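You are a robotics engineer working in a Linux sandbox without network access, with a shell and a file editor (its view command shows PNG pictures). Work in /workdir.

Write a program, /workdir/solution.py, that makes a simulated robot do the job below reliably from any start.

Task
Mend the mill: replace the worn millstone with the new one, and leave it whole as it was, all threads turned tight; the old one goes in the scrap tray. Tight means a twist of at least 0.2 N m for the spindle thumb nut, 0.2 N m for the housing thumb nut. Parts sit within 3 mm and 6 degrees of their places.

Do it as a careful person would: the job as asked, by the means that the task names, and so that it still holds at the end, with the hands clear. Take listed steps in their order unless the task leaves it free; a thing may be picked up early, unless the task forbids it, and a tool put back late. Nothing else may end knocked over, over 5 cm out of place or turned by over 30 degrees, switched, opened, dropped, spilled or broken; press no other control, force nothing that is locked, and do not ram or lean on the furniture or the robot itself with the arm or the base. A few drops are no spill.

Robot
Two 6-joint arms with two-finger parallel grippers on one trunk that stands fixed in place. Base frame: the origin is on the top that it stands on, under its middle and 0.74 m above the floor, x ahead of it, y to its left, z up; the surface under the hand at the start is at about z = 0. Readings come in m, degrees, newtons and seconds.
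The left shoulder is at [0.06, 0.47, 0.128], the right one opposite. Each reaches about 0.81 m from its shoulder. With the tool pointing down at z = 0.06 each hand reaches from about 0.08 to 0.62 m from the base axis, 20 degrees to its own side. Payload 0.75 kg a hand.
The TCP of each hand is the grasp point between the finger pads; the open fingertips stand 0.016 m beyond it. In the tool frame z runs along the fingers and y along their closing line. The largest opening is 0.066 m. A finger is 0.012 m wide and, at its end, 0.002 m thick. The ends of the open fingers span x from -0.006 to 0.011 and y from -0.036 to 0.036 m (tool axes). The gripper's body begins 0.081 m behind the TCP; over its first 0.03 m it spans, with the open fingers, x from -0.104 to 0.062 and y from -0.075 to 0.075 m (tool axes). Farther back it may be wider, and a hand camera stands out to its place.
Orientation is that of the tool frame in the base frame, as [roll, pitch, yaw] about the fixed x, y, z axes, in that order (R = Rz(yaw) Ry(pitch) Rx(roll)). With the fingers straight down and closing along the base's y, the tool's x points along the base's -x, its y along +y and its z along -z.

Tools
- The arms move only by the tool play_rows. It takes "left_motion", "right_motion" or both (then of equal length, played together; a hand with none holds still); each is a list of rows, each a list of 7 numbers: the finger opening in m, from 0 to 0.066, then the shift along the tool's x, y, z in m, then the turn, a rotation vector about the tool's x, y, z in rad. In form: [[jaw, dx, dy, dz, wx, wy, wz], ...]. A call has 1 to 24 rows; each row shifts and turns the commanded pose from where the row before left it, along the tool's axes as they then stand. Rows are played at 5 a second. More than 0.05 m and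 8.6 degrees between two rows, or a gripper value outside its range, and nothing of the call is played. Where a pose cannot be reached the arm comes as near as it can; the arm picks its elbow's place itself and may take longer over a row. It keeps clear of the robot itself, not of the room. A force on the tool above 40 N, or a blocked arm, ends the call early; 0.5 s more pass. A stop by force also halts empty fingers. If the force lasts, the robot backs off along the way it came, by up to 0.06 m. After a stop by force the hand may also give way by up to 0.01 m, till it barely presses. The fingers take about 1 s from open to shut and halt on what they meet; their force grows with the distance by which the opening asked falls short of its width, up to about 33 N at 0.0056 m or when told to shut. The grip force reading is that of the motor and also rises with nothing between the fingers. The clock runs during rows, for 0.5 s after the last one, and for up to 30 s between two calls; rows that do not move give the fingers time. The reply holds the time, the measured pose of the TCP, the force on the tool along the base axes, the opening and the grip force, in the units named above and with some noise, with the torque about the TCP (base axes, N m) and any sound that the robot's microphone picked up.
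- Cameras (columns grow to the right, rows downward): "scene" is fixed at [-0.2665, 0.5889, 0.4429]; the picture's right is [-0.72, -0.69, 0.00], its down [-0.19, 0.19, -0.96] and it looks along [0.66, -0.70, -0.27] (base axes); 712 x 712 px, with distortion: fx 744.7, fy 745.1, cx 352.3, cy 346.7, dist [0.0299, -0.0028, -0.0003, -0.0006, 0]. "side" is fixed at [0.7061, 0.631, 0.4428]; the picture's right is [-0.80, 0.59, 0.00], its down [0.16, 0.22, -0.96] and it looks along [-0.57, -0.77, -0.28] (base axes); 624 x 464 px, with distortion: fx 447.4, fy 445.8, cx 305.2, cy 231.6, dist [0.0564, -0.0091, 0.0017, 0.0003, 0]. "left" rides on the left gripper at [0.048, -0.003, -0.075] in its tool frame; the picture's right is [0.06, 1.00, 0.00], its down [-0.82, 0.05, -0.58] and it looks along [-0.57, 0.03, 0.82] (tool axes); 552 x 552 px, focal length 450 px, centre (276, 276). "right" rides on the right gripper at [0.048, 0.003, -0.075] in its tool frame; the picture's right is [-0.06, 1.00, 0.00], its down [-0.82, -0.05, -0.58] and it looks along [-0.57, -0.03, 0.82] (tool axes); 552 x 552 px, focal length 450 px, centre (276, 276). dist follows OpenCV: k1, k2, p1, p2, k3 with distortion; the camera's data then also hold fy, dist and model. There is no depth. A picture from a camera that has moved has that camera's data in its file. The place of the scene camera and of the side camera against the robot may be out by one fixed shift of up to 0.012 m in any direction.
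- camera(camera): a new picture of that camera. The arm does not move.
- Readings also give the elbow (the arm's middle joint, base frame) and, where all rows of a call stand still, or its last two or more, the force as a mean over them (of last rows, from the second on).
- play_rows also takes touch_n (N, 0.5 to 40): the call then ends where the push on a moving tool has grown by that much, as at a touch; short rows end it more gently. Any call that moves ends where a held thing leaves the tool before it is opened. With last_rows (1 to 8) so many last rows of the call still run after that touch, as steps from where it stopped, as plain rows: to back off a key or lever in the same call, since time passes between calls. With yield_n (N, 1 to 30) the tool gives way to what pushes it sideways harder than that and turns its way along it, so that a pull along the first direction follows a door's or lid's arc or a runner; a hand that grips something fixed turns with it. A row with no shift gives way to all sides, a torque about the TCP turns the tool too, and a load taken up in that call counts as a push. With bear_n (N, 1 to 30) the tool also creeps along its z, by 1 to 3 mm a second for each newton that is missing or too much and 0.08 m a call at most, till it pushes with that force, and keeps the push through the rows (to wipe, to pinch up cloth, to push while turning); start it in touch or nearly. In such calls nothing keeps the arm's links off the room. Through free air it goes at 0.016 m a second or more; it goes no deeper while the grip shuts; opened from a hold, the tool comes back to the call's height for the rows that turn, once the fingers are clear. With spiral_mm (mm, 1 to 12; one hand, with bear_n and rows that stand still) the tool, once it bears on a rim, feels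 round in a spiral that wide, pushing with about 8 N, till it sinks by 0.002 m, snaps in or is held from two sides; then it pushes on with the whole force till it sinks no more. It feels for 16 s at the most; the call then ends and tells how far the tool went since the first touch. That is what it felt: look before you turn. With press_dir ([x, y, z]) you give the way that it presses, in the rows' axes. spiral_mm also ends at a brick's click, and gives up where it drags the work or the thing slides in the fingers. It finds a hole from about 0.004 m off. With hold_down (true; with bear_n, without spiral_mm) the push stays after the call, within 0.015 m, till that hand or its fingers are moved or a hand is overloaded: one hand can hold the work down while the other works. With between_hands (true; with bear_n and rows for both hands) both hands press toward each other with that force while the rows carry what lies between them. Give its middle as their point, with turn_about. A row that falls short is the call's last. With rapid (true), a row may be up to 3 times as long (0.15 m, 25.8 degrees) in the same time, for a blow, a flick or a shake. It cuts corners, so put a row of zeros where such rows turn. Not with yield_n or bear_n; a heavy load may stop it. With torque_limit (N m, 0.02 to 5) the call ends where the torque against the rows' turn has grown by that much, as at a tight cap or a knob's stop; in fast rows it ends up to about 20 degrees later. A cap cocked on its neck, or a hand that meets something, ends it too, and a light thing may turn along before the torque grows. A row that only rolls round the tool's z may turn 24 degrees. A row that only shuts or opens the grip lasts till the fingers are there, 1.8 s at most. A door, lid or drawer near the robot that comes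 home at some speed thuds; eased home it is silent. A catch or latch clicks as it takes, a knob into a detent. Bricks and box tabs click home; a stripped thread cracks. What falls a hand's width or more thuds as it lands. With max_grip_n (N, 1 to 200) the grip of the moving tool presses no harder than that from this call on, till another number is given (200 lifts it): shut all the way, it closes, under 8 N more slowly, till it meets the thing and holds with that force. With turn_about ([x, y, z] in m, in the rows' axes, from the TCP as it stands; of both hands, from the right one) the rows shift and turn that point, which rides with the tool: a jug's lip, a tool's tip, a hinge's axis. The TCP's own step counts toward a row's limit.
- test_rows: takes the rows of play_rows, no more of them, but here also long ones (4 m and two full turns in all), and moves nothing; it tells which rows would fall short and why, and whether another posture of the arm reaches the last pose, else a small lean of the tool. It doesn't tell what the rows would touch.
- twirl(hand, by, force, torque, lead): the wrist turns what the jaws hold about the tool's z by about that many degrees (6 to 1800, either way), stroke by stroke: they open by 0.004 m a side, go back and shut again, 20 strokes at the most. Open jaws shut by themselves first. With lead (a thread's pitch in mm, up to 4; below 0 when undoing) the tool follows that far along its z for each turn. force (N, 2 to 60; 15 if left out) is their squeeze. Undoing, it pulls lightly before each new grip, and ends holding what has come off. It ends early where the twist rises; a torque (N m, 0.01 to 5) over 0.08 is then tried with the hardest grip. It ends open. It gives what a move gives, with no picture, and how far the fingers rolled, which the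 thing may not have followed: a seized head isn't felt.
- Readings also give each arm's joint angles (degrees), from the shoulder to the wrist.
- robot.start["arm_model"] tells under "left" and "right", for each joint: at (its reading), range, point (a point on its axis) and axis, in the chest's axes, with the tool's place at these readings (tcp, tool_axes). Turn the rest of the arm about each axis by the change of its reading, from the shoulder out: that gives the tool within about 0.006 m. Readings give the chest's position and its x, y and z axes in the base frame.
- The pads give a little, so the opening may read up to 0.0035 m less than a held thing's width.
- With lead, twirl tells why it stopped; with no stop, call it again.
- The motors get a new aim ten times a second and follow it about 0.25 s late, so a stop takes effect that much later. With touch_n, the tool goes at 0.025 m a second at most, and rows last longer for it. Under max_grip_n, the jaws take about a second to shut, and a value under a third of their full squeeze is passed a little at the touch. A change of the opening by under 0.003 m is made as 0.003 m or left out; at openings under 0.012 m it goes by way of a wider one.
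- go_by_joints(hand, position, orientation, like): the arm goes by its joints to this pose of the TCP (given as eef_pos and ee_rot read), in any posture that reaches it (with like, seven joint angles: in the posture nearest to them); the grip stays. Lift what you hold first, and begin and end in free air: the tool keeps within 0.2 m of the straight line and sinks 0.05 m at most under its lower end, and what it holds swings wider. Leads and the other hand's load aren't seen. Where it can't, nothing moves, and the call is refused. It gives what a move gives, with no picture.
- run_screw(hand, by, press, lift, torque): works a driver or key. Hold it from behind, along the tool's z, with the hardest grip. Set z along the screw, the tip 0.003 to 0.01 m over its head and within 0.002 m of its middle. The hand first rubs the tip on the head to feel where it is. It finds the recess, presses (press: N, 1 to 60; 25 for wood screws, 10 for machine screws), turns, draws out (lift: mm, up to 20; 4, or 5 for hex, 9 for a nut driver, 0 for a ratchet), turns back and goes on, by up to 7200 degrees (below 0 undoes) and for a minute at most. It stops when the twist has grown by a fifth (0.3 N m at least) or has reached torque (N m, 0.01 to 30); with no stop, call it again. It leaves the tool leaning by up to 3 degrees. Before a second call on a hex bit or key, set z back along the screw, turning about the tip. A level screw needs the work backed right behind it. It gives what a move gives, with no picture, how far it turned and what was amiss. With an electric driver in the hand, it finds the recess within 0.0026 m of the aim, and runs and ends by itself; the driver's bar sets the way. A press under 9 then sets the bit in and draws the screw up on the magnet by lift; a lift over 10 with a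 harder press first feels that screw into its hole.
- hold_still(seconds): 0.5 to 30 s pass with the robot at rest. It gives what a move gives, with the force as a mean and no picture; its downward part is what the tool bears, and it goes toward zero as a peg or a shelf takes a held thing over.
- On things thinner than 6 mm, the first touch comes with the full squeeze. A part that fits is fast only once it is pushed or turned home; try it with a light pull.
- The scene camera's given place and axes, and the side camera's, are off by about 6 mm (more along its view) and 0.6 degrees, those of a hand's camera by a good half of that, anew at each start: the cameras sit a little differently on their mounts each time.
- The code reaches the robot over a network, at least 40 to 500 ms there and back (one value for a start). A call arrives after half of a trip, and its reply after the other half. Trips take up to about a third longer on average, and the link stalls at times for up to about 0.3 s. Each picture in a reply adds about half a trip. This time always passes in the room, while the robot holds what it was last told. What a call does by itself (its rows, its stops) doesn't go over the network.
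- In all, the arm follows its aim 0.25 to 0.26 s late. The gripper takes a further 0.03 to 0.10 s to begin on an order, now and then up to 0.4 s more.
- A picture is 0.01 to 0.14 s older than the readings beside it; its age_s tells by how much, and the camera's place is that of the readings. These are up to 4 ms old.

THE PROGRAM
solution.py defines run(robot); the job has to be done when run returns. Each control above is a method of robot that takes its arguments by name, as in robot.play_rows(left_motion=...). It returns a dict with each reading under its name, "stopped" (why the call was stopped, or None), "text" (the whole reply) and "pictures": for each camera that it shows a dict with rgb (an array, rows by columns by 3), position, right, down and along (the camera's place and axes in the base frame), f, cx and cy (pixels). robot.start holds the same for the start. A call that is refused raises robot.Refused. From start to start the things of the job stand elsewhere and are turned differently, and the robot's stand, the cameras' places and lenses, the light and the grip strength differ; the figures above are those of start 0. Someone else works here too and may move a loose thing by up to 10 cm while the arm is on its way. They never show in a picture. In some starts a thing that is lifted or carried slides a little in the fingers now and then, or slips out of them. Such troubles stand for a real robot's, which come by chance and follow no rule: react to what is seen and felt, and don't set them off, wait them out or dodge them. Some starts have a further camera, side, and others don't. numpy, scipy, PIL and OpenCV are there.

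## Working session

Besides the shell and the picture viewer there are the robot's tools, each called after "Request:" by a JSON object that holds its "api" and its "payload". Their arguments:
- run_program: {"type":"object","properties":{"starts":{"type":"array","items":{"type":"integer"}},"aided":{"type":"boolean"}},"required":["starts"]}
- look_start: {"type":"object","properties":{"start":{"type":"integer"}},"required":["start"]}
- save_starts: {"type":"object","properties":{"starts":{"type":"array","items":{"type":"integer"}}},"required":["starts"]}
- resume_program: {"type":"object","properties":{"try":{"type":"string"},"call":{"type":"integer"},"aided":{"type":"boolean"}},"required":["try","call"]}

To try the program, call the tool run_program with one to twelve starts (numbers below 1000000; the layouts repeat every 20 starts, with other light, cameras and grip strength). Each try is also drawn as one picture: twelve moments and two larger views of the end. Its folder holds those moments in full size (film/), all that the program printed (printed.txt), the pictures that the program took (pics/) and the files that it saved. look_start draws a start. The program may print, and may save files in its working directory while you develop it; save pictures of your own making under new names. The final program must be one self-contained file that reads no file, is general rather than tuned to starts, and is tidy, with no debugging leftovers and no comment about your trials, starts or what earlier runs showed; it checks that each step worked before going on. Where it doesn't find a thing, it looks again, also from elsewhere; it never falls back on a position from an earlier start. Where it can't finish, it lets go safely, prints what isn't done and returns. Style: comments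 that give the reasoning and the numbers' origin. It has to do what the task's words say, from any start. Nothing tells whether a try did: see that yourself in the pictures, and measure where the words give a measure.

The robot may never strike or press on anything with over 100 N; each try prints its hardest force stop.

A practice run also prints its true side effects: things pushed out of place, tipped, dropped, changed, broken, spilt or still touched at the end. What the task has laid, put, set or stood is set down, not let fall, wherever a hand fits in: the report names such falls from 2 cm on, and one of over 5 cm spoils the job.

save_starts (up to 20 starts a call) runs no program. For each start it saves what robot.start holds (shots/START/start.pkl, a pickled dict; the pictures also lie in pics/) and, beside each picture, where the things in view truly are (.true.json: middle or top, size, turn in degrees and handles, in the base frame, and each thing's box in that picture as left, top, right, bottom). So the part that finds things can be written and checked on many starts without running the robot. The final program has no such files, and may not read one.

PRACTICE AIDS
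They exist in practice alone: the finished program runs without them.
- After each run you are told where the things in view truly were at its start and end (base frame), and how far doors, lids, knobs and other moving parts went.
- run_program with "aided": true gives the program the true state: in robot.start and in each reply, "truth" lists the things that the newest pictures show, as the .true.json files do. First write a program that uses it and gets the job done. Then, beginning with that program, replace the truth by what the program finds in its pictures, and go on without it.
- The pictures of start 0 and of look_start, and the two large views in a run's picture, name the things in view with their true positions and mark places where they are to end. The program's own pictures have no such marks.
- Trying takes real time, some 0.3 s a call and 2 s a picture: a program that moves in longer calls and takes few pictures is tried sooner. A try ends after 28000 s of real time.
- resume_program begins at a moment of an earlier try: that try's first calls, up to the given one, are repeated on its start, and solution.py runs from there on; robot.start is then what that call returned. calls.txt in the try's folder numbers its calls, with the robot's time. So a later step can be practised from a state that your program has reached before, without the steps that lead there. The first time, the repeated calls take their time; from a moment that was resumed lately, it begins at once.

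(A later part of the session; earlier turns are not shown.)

```bash
cd /workdir && cat src/a_geometry.py src/b_vision.py
```

```text
"""Mends the mill: takes it apart, changes the millstone, and puts it together again.

The fixed cameras are too coarse for fits with a millimetre of play, and the arms' readings are
degrees out. So the program fits the outlines of the mill and its parts in the hand cameras'
pictures, learns each arm's errors from these fits, and moves in the mill's own frame. Each step
checks its result; after any trouble the bench is looked over and the step is done again.
"""
import itertools

import cv2
import numpy as np
from scipy.linalg import block_diag
from scipy.spatial import ConvexHull
from scipy.spatial.transform import Rotation

norm = np.linalg.norm


# ---------------------------------------------------------------- poses (4 x 4)

def turn(vector):
    return Rotation.from_rotvec(vector).as_matrix()


def frame(place=(0, 0, 0), axes=None):
    T = np.eye(4)
    T[:3, 3] = place
    if axes is not None:
        T[:3, :3] = axes
    return T


def inv(T):
    return frame(-T[:3, :3].T @ T[:3, 3], T[:3, :3].T)


def apply(T, points):
    return np.asarray(points) @ T[:3, :3].T + T[:3, 3]


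def twist(T):
    """A pose as six numbers, shift and rotation vector; nudge is the way back."""
    return np.r_[T[:3, 3], Rotation.from_matrix(T[:3, :3]).as_rotvec()]


def nudge(x):
    return frame(x[:3], turn(x[3:]))


def gap(T, U):
    """Shift and turn that lead from U to T, in the axes that both are given in."""
    return twist(frame(T[:3, 3] - U[:3, 3], T[:3, :3] @ U[:3, :3].T))


def moved(T, x):
    return frame(T[:3, 3] + x[:3], turn(x[3:]) @ T[:3, :3])


def raised(T, height):
    return frame((0, 0, height)) @ T


def spin(angle):
    return frame(axes=turn((0, 0, angle)))


def heading(T):
    return np.arctan2(T[1, 0] - T[0, 1], T[0, 0] + T[1, 1])


def facing(T):
    """The yaw of a tool pose, as downward takes it."""
    return np.arctan2(-T[0, 1], T[1, 1])


def tilt(T):
    return np.arccos(np.clip(T[2, 2], -1, 1))


def upright(T):
    return frame(T[:3, 3]) @ spin(heading(T))


def wrap(angle, period=2 * np.pi):
    return (angle + period / 2) % period - period / 2


def downward(place, yaw, lean=0.):
    """Tool pose with the fingers down, their tips leaning out towards yaw."""
    return frame(place, turn((0, 0, yaw)) @ turn((0, -lean, 0)) @ np.diag([-1., 1, -1]))


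def backed(tool, length):
    return tool @ frame((0, 0, -length))


def meeting(camera, ray, height):
    """Where a camera's ray comes down to this height."""
    ray = camera[:3, :3] @ ray
    return camera[:3, 3] + ray * (height - camera[2, 3]) / min(ray[2], -1e-3)


def spread(shift, angle):
    """Covariance of a pose from standard deviations in m and degrees."""
    return np.diag(np.r_[np.ones(3) * shift, np.radians(np.ones(3) * angle)] ** 2)


def grid(reach, step, axes=np.eye(3)):
    """Shifts on a square grid in the plane of the first two of these axes."""
    marks = np.linspace(-reach, reach, 2 * int(round(reach / step)) + 1)
    return np.array(np.meshgrid(marks, marks)).reshape(2, -1).T @ axes[:3, :2].T


def carried(doubt, T):
    """The covariance of a frame's pose, in the own axes of something that rides on it at T."""
    R = T[:3, :3].T
    A = np.block([[R, R @ np.cross(T[:3, 3], np.eye(3))], [np.zeros((3, 3)), R]])
    return A @ doubt @ A.T


# ---------------------------------------------------------------- finding outlines in pictures

def shade(rgb):
    """Log brightness and two log colour ratios: their steps at an edge hardly
    depend on the light or on a camera's colour cast. All strong reds count alike."""
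    log = np.log(np.asarray(rgb, np.float32) + 20)
    return np.stack([0.35 * log.mean(-1), np.minimum(log[..., 0] - log[..., 1], 0.7),
                     0.8 * (log[..., 1] - log[..., 2])], -1)


SHADES = {name: shade(rgb) for name, rgb in dict(
    wood=(230, 170, 100), green=(70, 120, 75), grey=(190, 170, 145), white=(225, 205, 175),
    black=(50, 40, 35), stone=(235, 205, 155), worn=(150, 100, 60), red=(200, 45, 35),
    brass=(160, 105, 15), steel=(200, 185, 165)).items()}


def agreement(step, change):
    """How far steps of shade go the expected way. Where none is expected, any way counts."""
    return np.where(change.any(-1), (step * change).sum(-1), norm(step, axis=-1))


class Piece:
    """A convex piece of a thing. A 'solid' shows its outline and hides what is behind
    it, a 'screen' only hides; a 'face' is a flat end of one, a 'hole' a dark opening, and a
    'throat' a hole that is seen through the open top of a solid."""

    def __init__(self, points, colour, kind='solid', weight=1.):
        self.points, self.colour, self.kind, self.weight = points, colour, kind, weight
        self.planes = None
        if kind in ('solid', 'screen'):
            planes = ConvexHull(points).equations
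            self.planes = planes[np.unique(np.round(planes, 4), axis=0, return_index=True)[1]]

    def distance(self, points):
        """About how far each point lies outside the piece."""
        return (points @ self.planes[:, :3].T + self.planes[:, 3]).max(1)

    def depth(self, T, rays):
        """Depth at which rays from the camera enter the piece, which lies at T."""
        normals = self.planes[:, :3] @ T[:3, :3].T
        slope = rays @ normals.T
        slope[np.abs(slope) < 1e-12] = 1e-12
        depth = (normals @ T[:3, 3] - self.planes[:, 3]) / slope
        enter = np.where(slope < 0, depth, 0).max(1)
        leave = np.where(slope > 0, depth, np.inf).min(1)
        return np.where(enter < leave, enter, np.inf)


class View:
    """A hand camera's picture. All poses in here are in the camera's frame."""

    def __init__(self, picture):
        self.rgb, self.f = picture['rgb'], picture['f']
        self.centre = np.array([picture['cx'], picture['cy']]) - 0.5
        self.size = np.array(self.rgb.shape[1::-1])
        self.shades = shade(cv2.GaussianBlur(self.rgb.astype(np.float32), (0, 0), 0.8))
        # Wherever it does not mirror a lamp, brass is far yellower than wood: 1.1 against 0.5 at most.
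        self.brassy = (self.shades[..., 2] > 0.7).astype(np.float32)
        self.slopes = {}

    def pixels(self, points):
        return points[..., :2] / np.maximum(points[..., 2:], 1e-3) * self.f + self.centre

    def rays(self, uv):
        return np.concatenate([(uv - self.centre) / self.f, np.ones(uv.shape[:-1] + (1,))], -1)

    def inside(self, uv, margin=4):
        return ((uv > margin) & (uv < self.size - 1 - margin)).all(-1)

    def sample(self, uv, image=None):
        uv = uv.astype(np.float32)
        return cv2.remap(self.shades if image is None else image, uv[..., 0], uv[..., 1],
                         cv2.INTER_LINEAR, borderMode=cv2.BORDER_REPLICATE)

    def patches(self, mask, area):
        """Rays through the middles of the three largest patches of a mask that cover this many pixels."""
        mask = cv2.morphologyEx(mask.astype(np.uint8), cv2.MORPH_OPEN, np.ones((5, 5)))
        _, _, stats, middles = cv2.connectedComponentsWithStats(mask)
        areas = stats[1:, cv2.CC_STAT_AREA]
        return [self.rays(middles[k + 1]) for k in np.argsort(-areas)[:3] if areas[k] > area]

    def red(self, T, reach):
        """The share of red in a square around a pose. Its two colour ratios differ by
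        about 0.6, those of light and dark wood by under 0.2."""
        uv = self.pixels(apply(T, grid(reach, reach / 5)))
        return ((self.sample(uv[None])[0] @ (0, 1, -1) > 0.4) & self.inside(uv)).mean()

    def outline(self, piece, T, spacing):
        """Points along the piece's outline, and the outward direction in the picture."""
        corners = apply(T, piece.points)
        if corners[:, 2].min() < 0.008:
            return np.zeros((0, 3)), np.zeros((0, 2))
        uv = self.pixels(corners)
        i = cv2.convexHull(uv.astype(np.float32), returnPoints=False)[:, 0]
        j = np.roll(i, -1)
        sides = uv[j] - uv[i]
        lengths = norm(sides, axis=1) + 1e-9
        ends = np.r_[0, np.cumsum(lengths)]
        count = int(np.clip(ends[-1] / spacing, 14, 900))
        along = (np.arange(count) + 0.5) * ends[-1] / count
        k = np.searchsorted(ends, along) - 1
        i, j, t = i[k], j[k], (along - ends[k]) / lengths[k]
        t = (t * corners[i, 2] / (t * corners[i, 2] + (1 - t) * corners[j, 2]))[:, None]
        points = piece.points[i] * (1 - t) + piece.points[j] * t
        outward = sides[k, ::-1] * (1, -1) / lengths[k, None]
        outward *= np.sign(((uv[i] - uv.mean(0)) * outward).sum())
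        seen = self.inside(self.pixels(apply(T, points)))
        return points[seen], outward[seen]

    def edges(self, pieces, T, others=(), spacing=5):
        """The visible part of the pieces' outlines: points, outward directions, the change
        of shade to expect across them, and weights. others are (piece, pose) pairs."""
        shown = [p for p in pieces if p.kind != 'screen']
        outlines = [self.outline(p, T, spacing) for p in shown]
        points, outward = (np.vstack(part) for part in zip(*outlines))
        owner = np.repeat(np.arange(len(shown)), [len(o[0]) for o in outlines])
        solids = [(p, U) for p, U in [(p, T) for p in pieces] + list(others)
                  if p.planes is not None]
        depth = apply(T, points)[:, 2]
        uv = self.pixels(apply(T, points))
        on, outside, within = (
            np.array([p.depth(U, self.rays(uv + step * outward)) for p, U in solids])
            for step in (0, 3, -3))
        own = np.array([[p is q and U is T for q in shown] for p, U in solids])[:, owner]
        colours = np.array([p.colour for p, _ in solids] + ['wood'])
        for k, piece in enumerate(shown):
            if piece.kind == 'throat':
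                rays = self.rays(uv[owner == k])
                for j in np.flatnonzero(colours[:-1] == piece.colour):
                    entry = apply(inv(T), rays * np.minimum(on[j, owner == k], 9)[:, None])
                    own[j, owner == k] = entry[:, 2] > solids[j][0].points[:, 2].max() - 1e-4
        keep = np.where(own, np.inf, on).min(0) > depth - 0.0008
        keep &= np.where(own, np.inf, np.minimum(outside, within)).min(0) > depth - 0.008
        behind = np.where(np.isfinite(outside.min(0)), outside.argmin(0), -1)
        change = np.array([SHADES[c] for c in colours])[behind]
        for k, piece in enumerate(shown):
            mine = owner == k
            alike = colours[behind[mine]] == piece.colour
            if piece.kind == 'solid':
                # Glossy things mirror the lamps, so they may be darker or brighter than their ground.
                change[mine] = (change[mine] - SHADES[piece.colour]) * (piece.colour not in ('worn', 'brass'))
                keep[mine] &= ~alike
            elif piece.kind == 'face':
                change[mine] = 0
                keep[mine] &= alike & (outside[:, mine].min(0) < depth[mine] + 0.008)
            else:
                change[mine] = (1, 0, 0)
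        change = change[keep] / (norm(change[keep], axis=1, keepdims=True) + 1e-9)
        weights = np.array([p.weight for p in shown])[owner[keep]]
        return points[keep], outward[keep], change, weights

    def scan(self, pieces, T, others, shifts, blur=2.5):
        """Tries the outline at each of many shifts. Returns the pose at which the picture
        steps most as expected along it, and a score from 0 to 1."""
        if blur not in self.slopes:
            soft = cv2.GaussianBlur(self.shades, (0, 0), blur) * blur / 8
            self.slopes[blur] = cv2.Sobel(soft, -1, 1, 0), cv2.Sobel(soft, -1, 0, 1)
        points, outward, change, _ = self.edges(pieces, T, others, spacing=8)
        if len(points) < 12:
            return T, 0.
        uv = self.pixels(apply(T, points) + shifts[:, None])
        slope = sum(self.sample(uv, s) * outward[:, k:k + 1] for k, s in enumerate(self.slopes[blur]))
        scores = (np.clip(agreement(slope, change) / 0.05, 0, 1) * self.inside(uv)).mean(1)
        return frame(shifts[scores.argmax()]) @ T, scores.max()

    def crossings(self, uv, outward, change, reach):
        """Places and strengths of the edges on a short line across each outline point."""
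        steps = np.arange(-reach - 2., reach + 3)
        line = uv[:, None] + steps[:, None] * outward[:, None]
        aside = (outward[:, ::-1] * (1, -1))[:, None]
        shades = sum(self.sample(line + k * aside) for k in (-1.5, 0, 1.5)) / 3
        rise = agreement(shades[:, 2:] - shades[:, :-2], change[:, None])
        before, mid, after = rise[:, :-2], rise[:, 1:-1], rise[:, 2:]
        peak = (mid >= before) & (mid > after) & (mid > 0.025) & (mid > 0.35 * rise.max(1)[:, None])
        fine = 0.5 * (before - after) / np.minimum(before - 2 * mid + after, -1e-9)
        return steps[2:-2] + np.clip(fine, -0.5, 0.5), np.where(peak, mid, 0)

    def fit(self, pieces, T, doubt, others=(), prior=None, reaches=(12, 8, 4, 3)):
        """Pulls the outline onto the picture's edges, searching less far (pixels) in each
        round; doubt is the covariance of the prior, in the thing's own axes. Returns the
        pose, its covariance, and the share and number of outline points that found an edge."""
        prior = T if prior is None else prior
        stiffness = np.linalg.inv(doubt)
        for reach in reaches:
            points, outward, change, weights = self.edges(pieces, T, others)
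            if len(points) < 12:
                return T, doubt, 0., 0
            uv = self.pixels(apply(T, points))
            places, strengths = self.crossings(uv, outward, change, reach)
            for scale in np.geomspace(0.6 * reach, max(0.6, 0.2 * reach), 5):
                X = apply(T, points)
                miss = places - ((self.pixels(X) - uv) * outward).sum(1)[:, None]
                trust = np.sqrt(np.minimum(strengths / 0.3, 1)) / (1 + (miss / scale) ** 2) ** 2
                best = np.arange(len(points)), trust.argmax(1)
                miss, trust = miss[best], trust[best] * weights / max(1.5, 2 * scale) ** 2
                push = np.c_[outward, -(outward * X[:, :2]).sum(1) / X[:, 2]] * self.f / X[:, 2:]
                push = push @ T[:3, :3]
                J = np.c_[push, np.cross(points, push)]
                total = J.T @ (J * trust[:, None]) + stiffness
                pull = J.T @ (trust * miss) - stiffness @ twist(inv(prior) @ T)
                T = T @ nudge(np.linalg.solve(total, pull))
        found = (trust > 0) & (np.abs(miss) < np.maximum(1.5, 0.0004 * self.f / X[:, 2]))
        return T, np.linalg.inv(total), np.average(found, weights=weights), found.sum()
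```

```bash
cd /workdir && cat src/c_shapes.py src/d_arm.py
```

```text
# ---------------------------------------------------------------- the things
# Sizes were measured from hand camera pictures. The mill's frame has its origin on
# the table under the spindle, y along the two studs and x away from the robot.

BOARD = 0.014       # top of the work board
DECK = 0.099        # top of the mill's body
STUD = 0.076        # from the spindle to each stud
TRAY_FLOOR = 0.004
OPEN = 0.066        # the fingers' widest


def ring(radius, z, y=0.):
    angles = np.arange(40) * np.pi / 20
    return np.c_[radius * np.cos(angles), y + radius * np.sin(angles), np.full(40, z)]


def lathe(*profile, y=0.):
    return np.vstack([ring(radius, z, y) for radius, z in profile])


def rod(radius, low, high, y=0.):
    return lathe((radius, low), (radius, high), y=y)


def block(low, high, radius=1e-4):
    """A box with rounded edges."""
    ways = np.array([w for w in np.ndindex(3, 3, 3) if max(w) == 2], float)
    ways *= radius / norm(ways, axis=1, keepdims=True)
    return np.vstack([np.where(side, high, low) + (ways - radius) * (2 * np.array(side) - 1)
                      for side in np.ndindex(2, 2, 2)])


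def fingers(opening, kind='screen'):
    """The two fingers in the tool frame; as a screen they are given a safety margin."""
    margin = 0.0012 if kind == 'screen' else 0.
    corners = ((0.0049, -margin, 0.016), (0.0049, 0.0015 + margin, 0.016),
               (0.0236, 0.0042 - margin, -0.045), (0.0158, 0.0317 + margin, -0.045))
    return [Piece(np.array([(0.0034 + x * (width + margin), side * (opening / 2 + y), z + margin)
                            for x in (1, -1) for width, y, z in corners]), 'black', kind)
            for side in (1, -1)]


def hand_points(opening):
    """Points on the underside of the gripper's body, its camera and its fingers, for keeping clear."""
    points = [grid(1, 1 / 8) * (0.083, 0.075, 0) + (-0.021, 0, -0.081),
              grid(1, 1) * (0.015, 0.025, 0) + (0.051, 0, -0.064)]
    for finger in fingers(opening, 'solid'):
        tips, roots = finger.points[[0, 1, 4, 5]], finger.points[[2, 3, 6, 7]]
        points += [tips + (roots - tips) * t for t in np.linspace(0, 1.5, 10)]
    return np.vstack(points)


def pin(radius, low, high, y=0.):
    return Piece(lathe((radius, low), (radius, high - 0.0015), (radius - 0.0008, high), y=y), 'steel')


def wheel(colour, radius, bore, low, high):
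    """A knob or a stone, its bore open at the top and at the very bottom of the thing."""
    return ([Piece(rod(radius, low, high), colour)] + [Piece(ring(radius, z), colour, 'face') for z in (low, high)]
            + [Piece(ring(bore, z), colour, 'hole') for z in (0, high)])


def bin_of(x, y, height, colour):
    """A floor and eight walls, 3 mm thick; the short ones stand for the rounded corners."""
    rim = np.array([(x, y - 0.006), (x - 0.006, y), (0.006 - x, y), (-x, y - 0.006)])
    rim = np.vstack([rim, -rim])
    plans = [(rim, TRAY_FLOOR)] + [(np.vstack([side, side * (1 - 0.003 / x, 1 - 0.003 / y)]), height)
                                   for side in np.stack([rim, np.roll(rim, 1, 0)], 1)]
    return [Piece(np.array([(*p, z) for p in plan for z in (0.0015, top)]), colour) for plan, top in plans]


PLANK = Piece(block((-0.14, -0.42, 0), (0.16, 0.42, BOARD)), 'wood', 'screen')
BODY = [Piece(block((-0.0545, -0.0995, 0.016), (0.0545, 0.0995, 0.099), 0.006), 'green'),
        Piece(block((-0.078, -0.014, 0.05), (-0.054, 0.014, 0.083)), 'steel', 'screen'),
        Piece(rod(0.0219, 0.099, 0.103), 'steel'), pin(0.00375, 0.103, 0.135),
        pin(0.0029, 0.099, 0.119, STUD), pin(0.0029, 0.099, 0.119, -STUD)]
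HOUSING = [Piece(np.vstack([rod(0.0399, 0, 0.006), rod(0.0134, 0, 0.006, STUD),
                            rod(0.0134, 0, 0.006, -STUD)]), 'grey'),
           Piece(rod(0.0362, 0.006, 0.036), 'grey'), Piece(rod(0.0252, 0.036, 0.062), 'grey'),
           Piece(ring(0.0179, 0.062), 'grey', 'hole'),
           *(Piece(ring(0.0039, z, y), 'grey', 'hole') for y in (STUD, -STUD) for z in (0.006,))]
# The funnel's rim is white on white, and its edges vanish in some light, so they count little.
FUNNEL = [Piece(rod(0.017, 0, 0.012), 'white'), Piece(rod(0.0252, 0.012, 0.0217), 'white'),
          Piece(lathe((0.0252, 0.0217), (0.0505, 0.0499), (0.0505, 0.072)), 'white'),
          Piece(ring(0.0505, 0.072), 'white', 'face', 0.3), Piece(ring(0.0465, 0.072), 'white', 'hole', 0.3),
          Piece(ring(0.0136, 0.022), 'white', 'throat'), Piece(ring(0.0136, 0), 'white', 'hole')]
NUT = [Piece(rod(0.0076, 0, 0.0092), 'black')] + wheel('black', 0.01305, 0.0032, 0.0092, 0.020)
SPINDLE_NUT = [Piece(rod(0.0076, 0, 0.0068), 'brass')] + wheel('brass', 0.01305, 0.0041, 0.0068, 0.018)
WORN_STONE = wheel('worn', 0.028, 0.0044, 0, 0.020)
NEW_STONE = wheel('stone', 0.028, 0.0044, 0, 0.020)
LABEL = Piece(block((-0.0505, -0.03, 0), (-0.0493, 0.03, 0.024)), 'wood', 'screen')
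TRAY = bin_of(0.0493, 0.0595, 0.0265, 'red') + [LABEL]


class Thing:
    """A part, with its origin in the middle of its underside.

    pose is in the mill's frame, or in the tool frame while an arm holds it, or None while it
    is not known. seat is its place in the mill. A hold tells where the fingers take it: its
    width there, and the TCP's place off its axis and up; a second hold is for when it stands
    on its head. On its way in it meets its stud or rim at entry above the seat, and slides down
    to rest above the seat, where a thread begins. After a fall it is looked for at tilts."""

    def __init__(self, name, pieces, seat=None, holds=((0, 0, 0),), entry=0., rest=0., tilts=(0,)):
        self.name, self.pieces, self.holds, self.entry, self.rest, self.tilts = name, pieces, holds, entry, rest, tilts
        self.use(holds[0])
        self.seat = self.pose = None if seat is None else frame(seat)
        self.seated, self.holder, self.tight = seat is not None, None, True
        self.taken = None           # how it lay in the fingers when they shut
        self.last = np.eye(4)       # where it was when it got lost
        self.fallen = False
        self.points = np.vstack([p.points for p in pieces])
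        self.radius = norm(self.points[:, :2], axis=1).max()
        self.height = self.points[:, 2].max()
        self.middle = np.array([0, 0, self.height / 2])
        self.round = np.ptp(self.points[:, 1]) < 1.05 * np.ptp(self.points[:, 0])

    @property
    def place(self):
        """Its pose in the mill's frame, held or not."""
        return self.holder.pose @ self.pose if self.holder else self.pose

    @property
    def lying(self):
        return self.pose is not None and not self.seated and not self.holder

    def use(self, hold):
        self.width, self.aside, self.up = hold
        self.opening = min(OPEN, self.width + 0.016)    # of the fingers, to take it or let it go

    def turned(self, vector):
        return frame(self.middle, turn(vector)) @ frame(-self.middle)

    def tipped(self, angles):
        """Poses in its own frame: tipped about its middle by each of these angles, every way."""
        return [self.turned((angle * np.cos(way), angle * np.sin(way), 0)) for angle in angles
                for way in np.linspace(0, 2 * np.pi, 1 + int(12 * np.sin(angle) ** 0.5), endpoint=False)]

    def postures(self):
        """The ways in which it may lie. On its side, a long thing also rolls till one end is down."""
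        tilts = (0,) if self.taken is None else self.tilts
        if self.round:
            return self.tipped(tilts)
        headings = np.radians(np.arange(-96, 264, 12))
        return [spin(yaw) @ self.turned((0, angle, 0)) @ spin(roll) for angle in tilts
                for yaw, roll in itertools.product(*((headings, (-0.25, 0.25)) if 0 < angle < 3 else (headings[:15], [0])))]

    def leave(self, pose):
        """Notes that it now stands by itself at pose, or with None, that it is lost."""
        if self.pose is not None:
            self.last = self.place
        if self.holder:
            self.holder.held = None
        self.pose, self.holder, self.seated = pose, None, False

    def slipped(self):
        self.leave(None)
        self.fallen = True
        return Trouble(f'the {self.name} slipped out of the fingers')


class Trouble(Exception):
    """A step did not go as it should."""


# ---------------------------------------------------------------- an arm

JOINTS = [0, 1, 3, 4, 5, 6]     # of the seven readings, the third is no real joint
# Measured by stepping the joints to and fro: each stops this far short of its aim,
FRICTION = np.radians([0.22, 0.6, 0.43, 0.2, 0.25, 0.35])
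# and the weight bends it by this much for each metre of lever.
SOFTNESS = np.radians([0, 2.4, 1.5, 0, 1.5, 0])


class Chain:
    """Kinematics in the base frame, from the arm model of the start."""

    def __init__(self, start, hand):
        model, chest = start['arm_model'][hand], np.array(start['chest position'])
        self.zero = np.radians(model['at'])[JOINTS]
        self.bounds = np.radians(model['range'])[JOINTS].T + [[0.03], [-0.03]]
        # The elbow and the wrist must not pass through their stretch, where the arm would flip over,
        # and the elbow must not fold so far that the hand meets the shoulder, as it does at 167 degrees.
        self.bounds[0, [2, 4]], self.bounds[1, 2] = np.radians(14), np.radians(160)
        self.points = np.array(model['point'])[JOINTS] + chest
        self.axes = np.array(model['axis'])[JOINTS]
        self.axes /= norm(self.axes, axis=1, keepdims=True)
        self.tool = frame(model['tcp'] + chest, Rotation.from_matrix(
            np.array(model['tool_axes']).T).as_matrix())

    def forward(self, q):
        """The tool's pose and its Jacobian."""
        G, axes, points = np.eye(4), [], []
        for axis, point, R in zip(self.axes, self.points, turn(self.axes * (q - self.zero)[:, None])):
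            axes.append(G[:3, :3] @ axis)
            points.append(apply(G, point))
            G = G @ frame(point - R @ point, R)
        T = G @ self.tool
        return T, np.c_[np.cross(axes, T[:3, 3] - points), axes].T

    def inverse(self, T, q, low=-np.inf, high=np.inf):
        """Joint angles near q for a pose. Where the bounds forbid it, the tool keeps its place and leans."""
        weights = np.repeat([1, 0.1], 3)
        for _ in range(40):
            U, J = self.forward(q)
            J, error = J * weights[:, None], gap(T, U) * weights
            J = J * np.where(J.T @ error > 0, q < high, q > low)
            step = np.linalg.solve(J.T @ J + 1e-5 * np.eye(6), J.T @ error)
            q = np.clip(q + step / max(1, 2 * np.abs(step).max()), low, high)
            if np.abs(step).max() < 1e-4:
                break
        return q


class Arm:
    """An arm, moved in the mill's frame.

    The true tool lies millimetres and degrees from the read one, mostly by a fixed offset in
    each joint. Every picture of the mill refines, in a Kalman filter, these offsets, the
    robot's place against the mill, and a small rest that holds only near the present pose."""

    REST = spread(0.0007, 0.2)
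    OFFSETS = np.diag(np.radians([1.5, 1.5, 1.5, 2.5, 2, 2.5]) ** 2)
    # What is added to the doubt when a picture does not agree with the filter.
    SLACK = block_diag(OFFSETS / 6, spread((0.004, 0.004, 0.001), (0.15, 0.15, 1)), np.zeros((6, 6)))

    def __init__(self, robot, hand):
        self.robot, self.hand = robot, hand
        self.side = 1 if hand == 'left' else -1
        self.chain = Chain(robot.start, hand)
        self.wrist = np.sign(self.chain.axes[5] @ self.chain.tool[:3, 2])
        self.note(robot.start)
        self.jaw, self.held = OPEN, None
        self.drag = np.zeros(6)                 # the way each joint last went, -1 to 1
        self.aim = self.q - self.droop(self.q)  # what the motors are believed to aim at
        self.base, self.state = np.eye(4), np.zeros(18)
        self.doubt = block_diag(self.OFFSETS, spread((0, 0, 0.002), (0.3, 0.3, 0)), self.REST)
        self.learnt_at, self.sees_mill = self.q, False
        # The camera's place in the tool frame as the pictures give it, until the fingers tell better.
        self.camera = self.mount = inv(self.read) @ self.camera_as_read(robot.start['pictures'][hand])
        self.camera_share = 0.6
        self.find_fingers(View(robot.start['pictures'][hand]))

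    @staticmethod
    def camera_as_read(picture):
        axes = np.array([picture['right'], picture['down'], picture['along']]).T
        return frame(picture['position'], Rotation.from_matrix(axes).as_matrix())

    def note(self, reply):
        axes = Rotation.from_euler('xyz', reply[self.hand + '_ee_rot'], degrees=True).as_matrix()
        self.read = frame(reply[self.hand + '_eef_pos'], axes)
        self.q = self.chain.inverse(self.read, np.radians(reply[self.hand + '_joint angles'])[JOINTS])
        self.opening = reply[self.hand + '_opening']
        self.reply = reply

    def placed(self, q, state):
        return nudge(state[6:12]) @ self.base @ self.chain.forward(q + state[:6])[0] @ nudge(state[12:])

    @property
    def pose(self):
        return self.placed(self.q, self.state)

    @property
    def stand(self):
        """The robot's base frame, as this arm has learnt it."""
        return nudge(self.state[6:12]) @ self.base

    @property
    def shoulder(self):
        return apply(self.stand, self.chain.points[1])

    def bearing(self, place):
        """The direction from the shoulder to a place: the yaw at which the wrist is not rolled."""
        way = np.subtract(place[:2], self.shoulder[:2])
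        return np.arctan2(way[1], way[0])

    def roll_at(self, T):
        """How far the wrist is rolled, anticlockwise, with the tool at this pose."""
        return wrap(facing(T) - self.bearing(T[:3, 3]))

    def joints_for(self, T, q):
        goal, offsets = inv(self.stand) @ T @ inv(nudge(self.state[12:])), self.state[:6]
        return self.chain.inverse(goal, q + offsets, *(self.chain.bounds + offsets)) - offsets

    def reaches(self, T):
        """True if the pose is reached, not over the shoulder, and with elbow and wrist well within their bounds."""
        way = apply(inv(self.stand), T[:3, 3]) - self.chain.points[1]
        guess = np.radians([0, 20, 70, 0, 90, 0])
        guess[0] = self.chain.axes[0, 2] * np.arctan2(way[1], way[0])
        q = self.joints_for(T, guess)
        elbow, wrist = np.degrees(q[[2, 4]])
        return (np.abs(gap(T, self.placed(q, self.state))).max() < 1e-3
                and norm(way[:2]) > 0.12 and 24 < elbow < 153 and wrist > 24)

    # ---- learning from pictures

    def unsettle(self, shift, angle):
        """Allows for the mill, which stands loose, to have slid by about this much."""
        self.doubt[6:12, 6:12] += spread((shift, shift, 0), (0, 0, angle))

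    def rebase(self, move, shift, angle):
        """Moves the robot against the mill, by a move that is known to about this much."""
        self.base, self.state[6:12] = move @ self.stand, 0
        self.unsettle(shift, angle)

    def expect(self):
        """Where the mill should lie in the camera's frame."""
        self.unsettle(0.0002, 0.05)
        fade = np.exp(-norm((self.q - self.learnt_at) * (1, 1, 1, 1, 1, 0.3)) / 0.4)
        keep = np.r_[np.ones(12), np.full(6, fade)]
        self.state, self.doubt = self.state * keep, self.doubt * np.outer(keep, keep)
        self.doubt[12:, 12:] += self.REST * max(1 - fade ** 2, 0.05)
        self.learnt_at = self.q
        pose = self.pose
        self.effect = np.array([twist(pose @ inv(self.placed(self.q, self.state + step)))
                                for step in 1e-5 * np.eye(18)]).T / 1e-5
        return inv(pose @ self.camera)

    def blur(self, doubt):
        """The covariance of the mill's expected pose, from that of the filter's state."""
        return self.effect @ doubt @ self.effect.T

    def learn(self, mill, doubt):
        """Takes in the mill's fitted pose and covariance, which already include the prior."""
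        prior = self.blur(self.doubt)
        gain = self.doubt @ self.effect.T @ np.linalg.inv(prior)
        for _ in range(3):
            self.state = self.state + gain @ twist(self.pose @ self.camera @ mill)
        self.doubt = self.doubt - gain @ (prior - doubt) @ gain.T

    def find_fingers(self, view):
        """Finds how the camera sits on its mount from where the open fingers appear. It is out most along
        its view, and the fingers' long edges fit fairly well at wrong depths too, so all are tried."""
        shape, prior = fingers(self.opening, 'solid'), inv(self.mount)
        starts = [view.scan(shape, frame((0, 0, depth)) @ prior, (), grid(0.01, 0.0005))[0]
                  for depth in np.linspace(-0.018, 0.018, 19)]
        T, _, share, _ = max((view.fit(shape, start, spread(0.004, 0.35), prior=prior, reaches=(12, 8, 4, 3))
                              for start in starts), key=lambda fit: fit[2])
        if share > self.camera_share:
            self.camera, self.camera_share = inv(T), share

    # ---- moving

    def droop(self, q):
        return -SOFTNESS * self.chain.forward(q)[1][2]

    def play(self, rows, **options):
        """Plays rows of six numbers with the present grip. Returns why they stopped, if they did."""
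        for k in range(0, len(rows), 24):
            motion = [[float(self.jaw)] + [float(x) for x in row] for row in rows[k:k + 24]]
            self.note(self.robot.play_rows(**{self.hand + '_motion': motion}, **options))
            stopped = self.reply['stopped'] or 'out of reach' * ('out of reach' in self.reply['text'])
            if stopped:
                # A stop, or a row that falls short, leaves the command where the tool is.
                self.drag, self.aim = np.zeros(6), self.q - self.droop(self.q)
                break
        thing = self.held
        if thing and ('left the tool' in stopped or self.opening < thing.width - 0.008):
            raise thing.slipped()
        return stopped

    def go(self, *goals, step=0.03, loaded=False, **options):
        """Moves along straight lines through the goals, slowing down at each. Each joint is
        aimed ahead by its friction and droop. Unless the tool bears on something, the error
        that is left corrects the belief about the aim, so a second call comes nearer."""
        rows, q, here = [], self.q, self.pose
        aimed = self.chain.forward(self.aim)[0]
        for goal in goals:
            way = gap(goal, here)
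            length = max(norm(way[:3]) / step, norm(way[3:]) / 0.11, 1e-6)
            marks = np.linspace(0, 1, int(np.ceil(length)) + 1)[1:]
            for mark in np.r_[marks[:-1], 1 - np.array([0.4, 0.12, 0]) / len(marks)]:
                before, q = q, self.joints_for(moved(here, mark * way), q)
                self.drag = np.clip(self.drag + (q - before) / np.radians(0.08), -1, 1)
                self.aim = q - self.droop(q) + FRICTION * self.drag
                before, aimed = aimed, self.chain.forward(self.aim)[0]
                leap = gap(aimed, before)
                parts = int(max(norm(leap[:3]) / 0.048, norm(leap[3:]) / 0.145)) + 1
                rows += [twist(inv(moved(before, leap * k / parts)) @ moved(before, leap * (k + 1) / parts))
                         for k in range(parts)]
            here = goal
        stopped = self.play(rows, **options)
        if not stopped and not loaded:
            self.aim = self.aim + 0.5 * (self.q - q)
        return stopped

    def grip(self, opening):
        self.jaw = opening
        self.play([np.zeros(6)])
        return self.opening

    @property
    def rolled(self):
        """The wrist's roll in degrees, clockwise as seen from above."""
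        return np.degrees(self.wrist * self.q[5])

    def torque(self):
        """The wrist's clockwise twist at rest, its own friction included."""
        self.play([np.zeros(6)] * 2)
        return -self.read[:3, 2] @ self.reply[self.hand + '_moment']

    def roll(self, to, jaw=None, step=23.9, **options):
        """Sets the jaws, then turns the last joint alone to an angle in degrees."""
        angle = np.radians(to) - self.wrist * self.aim[5]
        count = int(abs(angle) / np.radians(step)) + 1
        rows = [(0, 0, 0, 0, 0, angle / count)] * count
        if jaw is not None:
            self.jaw, rows = jaw, [np.zeros(6)] + rows
        self.aim[5] += self.wrist * angle
        self.drag[5] = np.sign(self.wrist * angle)
        return self.play(rows, **options)
```

```bash
cd /workdir && cat src/e_bench.py
```

```text
# ---------------------------------------------------------------- what is where

SKY = frame((0, 0, 1000), np.diag([1., -1, -1]))    # a camera so high that it looks straight down everywhere
# How a thing may come to lie, as tilts in rad: upright, on an edge, on its flank or side, or on its head.
TILTS = (0, 0.2, 0.45, 1, 1.57, 2.15, np.pi)


class Bench:
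    """Both arms and all that is known about the things, in the mill's frame."""

    def __init__(self, robot):
        self.robot = robot
        self.arms = Arm(robot, 'left'), Arm(robot, 'right')
        # Each hold leaves the fingertips 4 to 6 mm over what the part stands on, or, on
        # the housing's neck and the funnel's rim, as deep as their shape allows.
        self.funnel = Thing('funnel', FUNNEL, (0, 0, 0.149), [(0.004, 0.0485, 0.071), (0.0504, 0, 0.020)], 0.012,
                            tilts=(0, 1.1, np.pi))
        self.nuts = [Thing(name + ' housing nut', NUT, (0, y, 0.105), [(0.0263, 0, 0.022)], 0.014, 0.006)
                     for name, y in (('left', STUD), ('right', -STUD))]
        self.housing = Thing('housing', HOUSING, (0, 0, DECK), [(0.0504, 0, 0.058)], 0.020, tilts=(0, 1.75))
        self.spindle_nut = Thing('spindle nut', SPINDLE_NUT, (0, 0, 0.123), [(0.0263, 0, 0.021)], 0.012, 0.0075)
        self.worn, self.new = (Thing(name, pieces, (0, 0, 0.103), [(0.056, 0, 0.020)], 0.032, tilts=(0, 0.9, 1.57))
                               for name, pieces in (('worn stone', WORN_STONE), ('new stone', NEW_STONE)))
        self.new.leave(None)
        self.tray = Thing('scrap tray', TRAY)
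        self.things = [self.funnel, *self.nuts, self.housing, self.spindle_nut, self.worn,
                       self.new, self.tray]
        self.blocked = []           # outlines of places where something unknown was in the way
        self.board = np.eye(4)      # the work board's pose: the mill's own as it was first found

    def other(self, arm):
        return self.arms[arm is self.arms[0]]

    def nearest(self, place):
        """The arms, the one nearer to a place first."""
        return sorted(self.arms, key=lambda arm: norm(arm.shoulder - place))

    def jolt(self):
        """Notes that the mill has been pushed or twisted, and may have slid a little."""
        for arm in self.arms:
            arm.unsettle(0.001, 0.5)

    def mill(self, without=None):
        """The pieces of the mill's body and of all that sits in it."""
        return BODY + [Piece(apply(t.pose, p.points), p.colour, p.kind, p.weight)
                       for t in self.things if t.seated and t is not without for p in t.pieces]

    def solids(self, without=None):
        """The board and all that stands by itself, as (piece, pose) pairs."""
        pairs = [(PLANK, self.board)] + [(p, np.eye(4)) for p in BODY]
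        pairs += [(p, t.pose) for t in self.things if (t.lying or t.seated) and t is not without for p in t.pieces]
        return [(p, T) for p, T in pairs if p.planes is not None]

    def around(self, view, without=None, mill=True):
        """What may hide a thing in a view, as (piece, pose in the camera's frame) pairs."""
        return view.fingers + [(p, view.world) for p in BODY if mill] + [
            (p, view.world @ t.place) for t in self.things
            if t is not without and (t.lying or t.holder or (mill and t.seated)) for p in t.pieces]

    def level(self, points, without=None):
        """The height of what lies topmost at each of these places."""
        rays = apply(SKY, points * (1, 1, 0)) / SKY[2, 3]
        return np.max([SKY[2, 3] - p.depth(SKY @ T, rays) for p, T in self.solids(without)], 0).clip(0)

    def distances(self, points, without=None):
        """How near each of these points comes to the table or to anything on it."""
        return np.min([points[:, 2]] + [p.distance(apply(inv(T), points)) for p, T in self.solids(without)], 0)

    def clearance(self, points, without=None):
        return self.distances(points, without).min()

    # ---- seeing the mill and what is held

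    def picture(self, arm):
        view = View(self.robot.camera(camera=arm.hand)['pictures'][arm.hand])
        if arm.camera_share < 0.92 and arm.opening > 0.06 and not arm.held:
            arm.find_fingers(view)
        view.fingers = [(p, inv(arm.camera)) for p in fingers(arm.opening)]
        view.world = inv(arm.pose @ arm.camera)
        return view

    def look(self, arm, without=None):
        """Takes a picture, and corrects by it the held thing's pose and the arm's own."""
        view, thing = self.picture(arm), arm.held
        # The funnel's wall is too thin for the opening alone to tell whether it is still held.
        if thing and self.sight_held(arm, view) < 0.25 and arm.opening < 0.001:
            raise thing.slipped()
        view.mill = self.sight_mill(arm, view, without)
        view.world = inv(arm.pose @ arm.camera)
        return view

    def sight_mill(self, arm, view, without=None):
        """Fits the mill in a picture and lets the arm learn from it. False if it is not seen."""
        prior = arm.expect()
        pieces, others = self.mill(without), self.around(view, mill=False)
        # What may or may not sit in its place counts only as hiding what is behind it.
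        others += [(p, prior @ t.seat) for t in self.things
                   if t is without or (t.fallen and t.pose is None) for p in t.pieces]
        doubt = arm.blur(arm.doubt)
        T, after, share, count = view.fit(pieces, prior, doubt, others, prior, (18, 12, 8, 4, 3))
        surprise = twist(inv(prior) @ T)
        odd = surprise @ np.linalg.solve(doubt, surprise) > 25
        # Parts that were put back sit off their seats by their play, so fewer edges agree then.
        refitted = any(t.seated and t.taken is not None for t in self.things)
        if odd or share < (0.52 if refitted else 0.75):
            # The mill may have slid, or the arm have learnt amiss. A fit with a looser prior
            # is believed if it rests on many edges, or on nearly all in view, and is clearly the better.
            doubt = arm.blur(arm.doubt + arm.SLACK)
            starts = T, view.scan(pieces, prior, others, grid(0.02, 0.0015))[0]
            loose = max((view.fit(pieces, start, doubt, others, prior, (24, 18, 12, 8, 4, 3))
                         for start in starts), key=lambda fit: fit[2])
            if loose[2] > max(0 if odd else share + 0.06, 0.5) and loose[3] > (45 if loose[2] > 0.9 else 120):
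                arm.doubt = arm.doubt + arm.SLACK
                (T, after, share, count), odd = loose, False
        seen = share > 0.5 and count > 30 and not odd
        if seen:
            arm.learn(T, after)
        return seen

    def search_mill(self, arm, view):
        """Finds the mill with no idea of its place: tries every turn of it on each large
        green patch. Moves the arm's frame onto it and returns that move, or None."""
        camera, pieces, tries = inv(view.world), self.mill(), []
        for ray in view.patches(view.shades[..., 1] < -0.12, 1500):
            place = meeting(camera, ray, 0.075)
            if norm(place - arm.shoulder) < 0.9:
                tries += [view.scan(pieces, view.world @ frame((*place[:2], 0)) @ spin(yaw), view.fingers,
                                    grid(0.08, 0.004, view.world), blur=5)
                          for yaw in np.radians(np.arange(-90, 90, 6))]
        fits = [view.fit(pieces, T, spread(0.03, 6), view.fingers, reaches=(24, 16, 12, 8, 4, 3))
                for T, _ in sorted(tries, key=lambda t: -t[1])[:5]]
        fits = [f for f in fits if f[2] > 0.58 and f[3] > 120]
        if not fits:
            return None
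        T = max(fits, key=lambda f: f[2])[0]
        if abs(heading(camera @ T)) > np.pi / 2:    # it looks the same when turned half round
            T = T @ spin(np.pi)
        move = inv(frame((*(camera @ T)[:2, 3], 0)) @ spin(heading(camera @ T)))
        arm.rebase(move, 0.05, 10)
        prior = arm.expect()
        arm.learn(*view.fit(pieces, T, arm.blur(arm.doubt), view.fingers, prior, (4, 3))[:2])
        arm.doubt = arm.doubt + arm.SLACK       # a view from this far can be a degree out
        return move

    def sight_held(self, arm, view):
        """Finds how the thing lies in the fingers. It is expected as it was taken; if it is not there
        it has slid along the pads, or turned round their closing line or round its own axis."""
        thing, tool = arm.held, inv(arm.camera)
        others = self.around(view, thing)
        loose = (0.003, 4) if thing.aside else (0.0012, 1.5)
        fit = view.fit(thing.pieces, tool @ thing.taken, carried(spread(*loose), thing.taken),
                       others, reaches=(16, 8, 4, 3))
        if fit[2] < (0.6 if thing.round else 0.8):
            along, angles = grid(0.012, 0.001, tool[:3, [0, 2]]), np.radians(np.arange(-32, 33, 8))
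            starts = [view.scan(thing.pieces, tool @ frame(axes=turn((0, tip, 0))) @ thing.taken @ spin(angle),
                                others, along) for tip in angles for angle in ([0] if thing.round else angles)]
            doubt = carried(spread((0.005, 0.001, 0.005), (3, 8, 3)), thing.taken)
            other = max((view.fit(thing.pieces, T, doubt, others, reaches=(16, 8, 4, 3))
                         for T, _ in sorted(starts, key=lambda s: -s[1])[:3]), key=lambda f: f[2])
            if other[2] > max(fit[2] + 0.12, 0.45):
                fit, thing.taken = other, arm.camera @ other[0]
        if fit[2] > 0.35:
            thing.pose = arm.camera @ fit[0]
        return fit[2]

    def sits(self, view, thing, seat, least=0.4):
        """True if a view shows at least this share of a thing's outline at its seat. Half of the
        housing's outline is round, and would fit even with its ears beside the studs."""
        T, _, share, _ = view.fit(thing.pieces, view.world @ seat, spread((0.001, 0.001, 0.004), 2),
                                  self.around(view, thing))
        T = inv(view.world) @ T
        return share > (least if thing.round else 0.68) and norm((T - seat)[:3, 3]) < 0.003 and tilt(T) < np.radians(5)

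    # ---- seeing the things that lie about

    def grounded(self, view, thing, pose, rise=0.):
        """Slides a pose along the line of sight, from this much higher up, till the thing rests on something."""
        points = apply(pose, thing.points)
        low = points[points[:, 2] < points[:, 2].min() + 0.002]
        ray = apply(pose, thing.middle) - inv(view.world)[:3, 3]
        for height in np.arange(rise, -0.001, -0.005):
            ground = np.quantile(self.level(low[::4] + ray / ray[2] * height, thing), 0.7, method='nearest') - low[:, 2].min()
            if abs(ground - height) < 0.004:
                break
        return frame(ray / ray[2] * ground) @ pose

    def steady(self, thing, pose):
        """True if a thing could lie like this: tipped, it must be borne on both sides of its middle."""
        points = apply(pose, thing.points)
        gaps = self.distances(points, thing)
        borne = (points[gaps < max(gaps.min(), 0) + 0.004] - apply(pose, thing.middle))[:, :2] @ pose[:2, 2]
        return abs(pose[2, 2]) > 0.98 or max(borne.min(), -borne.max()) < 0.003

    def sight(self, view, thing, guess, reach=0.012):
        """Looks for a thing within reach of a guess, and if it fits badly there, in other postures
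        too. Returns its pose and the share of its outline that was found."""
        others, shifts = self.around(view, thing), grid(reach, reach / 12, view.world)
        twirl = 0.1 if thing.round else 8
        flat, free = spread((0.005, 0.005, 0.001), (0.5, 0.5, twirl)), spread(0.005, (8, 8, twirl))

        def fitted(T, doubt):
            # A tilt that is a little out shifts the outline of a large thing by many pixels.
            wide = (24, 18) if doubt is free and thing.radius > 0.04 else ()
            T, _, share, count = view.fit(thing.pieces, T, doubt, others, reaches=(*wide, 12, 8, 4, 3))
            T = inv(view.world) @ T
            return T, share * (count > 14 and self.steady(thing, T))

        pose = guess
        for _ in range(1 if thing.round else 2):    # the first round finds the heading
            start = view.scan(thing.pieces, view.world @ pose, others, shifts)[0]
            pose, share = fitted(start, flat if tilt(guess) < 0.01 else free)
        if share < 0.8 and thing is not self.tray:
            if thing.rest:      # a nut's blurred outline is much the same however it lies
                poses = frame(apply(guess, thing.middle) - thing.middle) @ thing.tipped(TILTS)
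            else:
                poses = guess @ thing.tipped(TILTS[:3])
            starts = [view.scan(thing.pieces, view.world @ self.grounded(view, thing, T), others, shifts) for T in poses]
            starts = [starts[0], (start, 0)] + sorted(starts[1:], key=lambda s: -s[1])[:5]
            other = max((fitted(T, free) for T, _ in starts), key=lambda f: f[1])
            if other[1] > max(share + 0.1, 0.6):
                pose, share = other
        return upright(pose) if tilt(pose) < max(0.05, 0.0025 / thing.radius) else pose, share

    def shown(self, view, thing, pose):
        """The share of a thing's outline that a view would show."""
        T = view.world @ pose
        free, whole = (len(view.edges(thing.pieces, T, o)[0]) for o in (self.around(view, thing), ()))
        return free / max(whole, 1) * view.inside(view.pixels(apply(T, thing.points))).mean()

    def plausible(self, view, thing, pose):
        """A find has to be mostly in view and of its colour, and must neither hover nor lie within something."""
        if self.shown(view, thing, pose) < 0.6:
            return False
        if thing is self.tray:
            return view.red(view.world @ pose, 0.043) > 0.35
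        points = apply(pose, thing.points)
        core = (points + apply(pose, thing.middle)) / 2
        uv = view.pixels(apply(view.world, 0.7 * points + 0.3 * core))
        if thing is self.spindle_nut and view.sample(uv[None], view.brassy).mean() < 0.03:
            return False
        return (self.distances(core, thing) < -0.002).mean() < 0.3 and self.clearance(points, thing) < 0.008

    def search(self, view, thing):
        """Poses that a thing may have in a view, the likeliest first. Its blurred outline is tried
        in each of its postures, all over the bench and the mill's top."""
        size = 0.1 if thing in (self.funnel, self.housing) else 0.05
        tiles = np.vstack([apply(self.board, [t + (0, 0, BOARD) for t in grid(0.5, size) if -0.26 < t[0] < 0.21]),
                           [t + (0, 0, DECK) for t in grid(0.1, size) if abs(t[0]) < 0.06]])
        if thing.fallen:
            tiles = np.vstack([tiles, apply(thing.seat, (0, 0, thing.entry))])
        seen = apply(view.world, tiles + thing.middle)
        tiles = tiles[view.inside(view.pixels(seen), -500 * size) & (norm(seen, axis=1) < 0.5)]
        if thing is self.tray:
            tiles = [tile for tile in tiles if view.red(view.world @ frame(tile), 0.035) > 0.3]
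        shifts, blur = grid(0.52 * size, size / 25, view.world), round(np.clip(100 * thing.radius, 2, 4))
        tries = [view.scan(thing.pieces, view.world @ frame(tile) @ T, view.fingers, shifts, blur)
                 for T in thing.postures() for tile in tiles]
        guesses = []
        for T, _ in sorted(tries, key=lambda t: -t[1])[:40]:
            pose = self.grounded(view, thing, inv(view.world) @ T, 0.04)
            if all(norm(gap(pose, g) / (1, 1, 1, 40, 40, 40)) > 0.012 for g in guesses) and len(guesses) < 8:
                if self.shown(view, thing, pose) > 0.5:
                    guesses.append(pose)
        finds = sorted((self.sight(view, thing, guess) for guess in guesses), key=lambda f: -f[1])
        finds = [pose for pose, share in finds if share > 0.6 and self.plausible(view, thing, pose)]
        if thing is self.spindle_nut:
            places = [meeting(inv(view.world), ray, 0.025) - thing.middle for ray in view.patches(view.brassy, 100)]
            poses = [self.grounded(view, thing, frame(place), 0.15) for place in places if norm(place) < 1]
            finds[:0] = [pose for pose in poses if -0.28 < pose[0, 3] < 0.22]
        return finds

    def peer(self, thing, pose):
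        """A near view of where a thing may be."""
        place = apply(pose, thing.middle)
        arm = self.nearest(place)[0]
        return self.overlook(arm, place, 0.35 * arm.side, min(pose[2, 3] + 0.106 + thing.radius, 0.28))

    def spot(self, view, thing):
        """Searches a view for a lost thing. A find counts once a nearer view from another side bears it out."""
        for guess in self.search(view, thing)[:3]:
            near = self.peer(thing, guess)
            pose, share = self.sight(near, thing, guess, 0.02)
            if share > 0.62 and self.plausible(near, thing, pose):
                return thing.leave(pose)

    def overlook(self, arm, place, angle=0., height=0.26, leans=(0, 0.2, -0.25, 0.4, -0.5, 0.6)):
        """Looks at a place from this height, or from over everything, so that it shows in
        the upper half of the picture, which the fingers leave free."""
        arm.jaw = OPEN
        for level, lean in itertools.product((height, 0.21, 0.26), leans):
            tool = downward((0, 0, max(level, height)), arm.bearing(place) + angle, lean)
            tool[:3, 3] += place - meeting(tool @ arm.camera, (0, -0.25, 1), place[2])
            if arm.reaches(tool) and self.clearance(apply(tool, hand_points(OPEN))) > 0.02:
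                self.travel(arm, tool)
                break
        return self.look(arm)

    def find(self, thing):
        """Looks for a lost thing, first where it last was, then farther and farther from there."""
        last = np.r_[thing.last[:2, 3], BOARD]
        places = apply(self.board, [(x, y, BOARD) for x in (-0.18, -0.06, 0.06, 0.18)
                                    for y in np.linspace(-0.42, 0.42, 7)])
        views = [(place, angle) for angle in (0, 0.9) for place in [last, *places]]
        for place, angle in sorted(views, key=lambda v: norm(v[0] - last) + 0.1 * v[1]):
            if thing.pose is None:
                arm = self.nearest(place)[0]
                self.spot(self.overlook(arm, place, angle * arm.side), thing)
        if thing.pose is None:
            raise Trouble(f'the {thing.name} cannot be found')

    def locate(self, arm):
        """Lets an arm find the mill, from one place after another over the middle of the bench."""
        for x, y, angle in ((0.24, 0.2, 0), (0.2, 0.1, 0), (0.2, 0.25, -0.6), (0.3, 0.3, -0.3),
                            (0.22, 0.38, 0.6), (0.15, 0.25, 0)):
            place = apply(arm.stand, (x, y * arm.side, 0.33))
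            self.travel(arm, downward(place, arm.bearing(place) + angle * arm.side))
            move = self.search_mill(arm, self.picture(arm))
            if move is not None:
                return move
        raise Trouble('the mill cannot be found')

    def follow(self, move, arm):
        """The mill has been moved, so all else now lies otherwise against it."""
        arm.rebase(move, 0.003, 1)
        self.board = move @ self.board
        for thing in self.things:
            thing.last = move @ thing.last
            if thing.lying:
                thing.pose = move @ thing.pose

    def survey(self):
        """Has each arm learn where the mill is, and checks on the things on its side."""
        for arm in self.arms:
            if not (arm.sees_mill and self.overlook(arm, (0, 0, DECK), leans=(0.4, 0.2)).mill):
                move = self.locate(arm)
                if arm.sees_mill:
                    self.follow(move, self.other(arm))
                arm.sees_mill = True
                self.overlook(arm, (0, 0, DECK), leans=(0.4, 0.2))
        for thing in self.things:
            if thing.fallen and thing.pose is None:     # it may have dropped straight onto its stud or rim
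                seat = raised(thing.seat, thing.rest)
                if self.sits(self.peer(thing, seat), thing, seat, 0.6):
                    thing.pose, thing.seated = seat, True
        for arm, (x, y) in itertools.product(self.arms, ((-0.08, 0.19), (0.06, 0.28))):
            view = self.overlook(arm, apply(self.board, (x, y * arm.side, BOARD)))
            for thing in self.things:
                if thing.lying and self.shown(view, thing, thing.pose) > 0.9:
                    if self.sight(view, thing, thing.pose)[1] < 0.45:
                        thing.leave(None)
                if thing.pose is None:
                    self.spot(view, thing)
        for thing in self.things:
            self.find(thing)

    # ---- keeping clear

    def travel(self, arm, goal, alone=True):
        """Goes up, across and down, no higher than it takes to clear everything by 18 mm.
        The other arm first makes room."""
        if alone:
            self.retire(self.other(arm))
        points = hand_points(max(arm.opening, arm.jaw))
        if arm.held:
            points = np.vstack([points, apply(arm.held.pose, arm.held.points[::3])])
        before, after = (arm.bearing(T[:3, 3]) + arm.roll_at(T) for T in (arm.pose, goal))
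        if abs(after - before) > 2.8:       # the shorter way round might run the wrist into its stop
            rise = max(0.2 - arm.pose[2, 3], 0)
            self.travel(arm, moved(arm.pose, np.array([0, 0, rise, 0, 0, (after - before) / 2])), alone=False)
        here = arm.pose
        for height in min(here[2, 3], goal[2, 3]) + np.arange(0, 0.3, 0.01):
            begin, end = (raised(T, max(height - T[2, 3], 0)) for T in (here, goal))
            way = gap(end, begin)
            marks = np.linspace(0, 1, int(norm(way[:3]) / 0.02 + norm(way[3:]) / 0.3) + 2)
            if height > 0.315 or all(self.clearance(apply(moved(begin, t * way), points)) > 0.018
                                     for t in marks):
                break
        corners = [T for T, U in ((begin, here), (end, goal)) if T[2, 3] > U[2, 3] + 0.002]
        if arm.go(*corners, goal):
            raise Trouble(f'the {arm.hand} arm met something on its way')

    def retire(self, arm):
        """Takes an arm out of the other's way, to its own side."""
        place = apply(arm.stand, (0.29, 0.44 * arm.side, 0.26))
        if norm((arm.pose[:3, 3] - place)[:2]) > 0.05 or arm.pose[2, 3] < 0.2:
            place[2] = np.clip(arm.pose[2, 3], 0.22, 0.33)
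            self.travel(arm, downward(place, arm.bearing(place)), alone=False)
```

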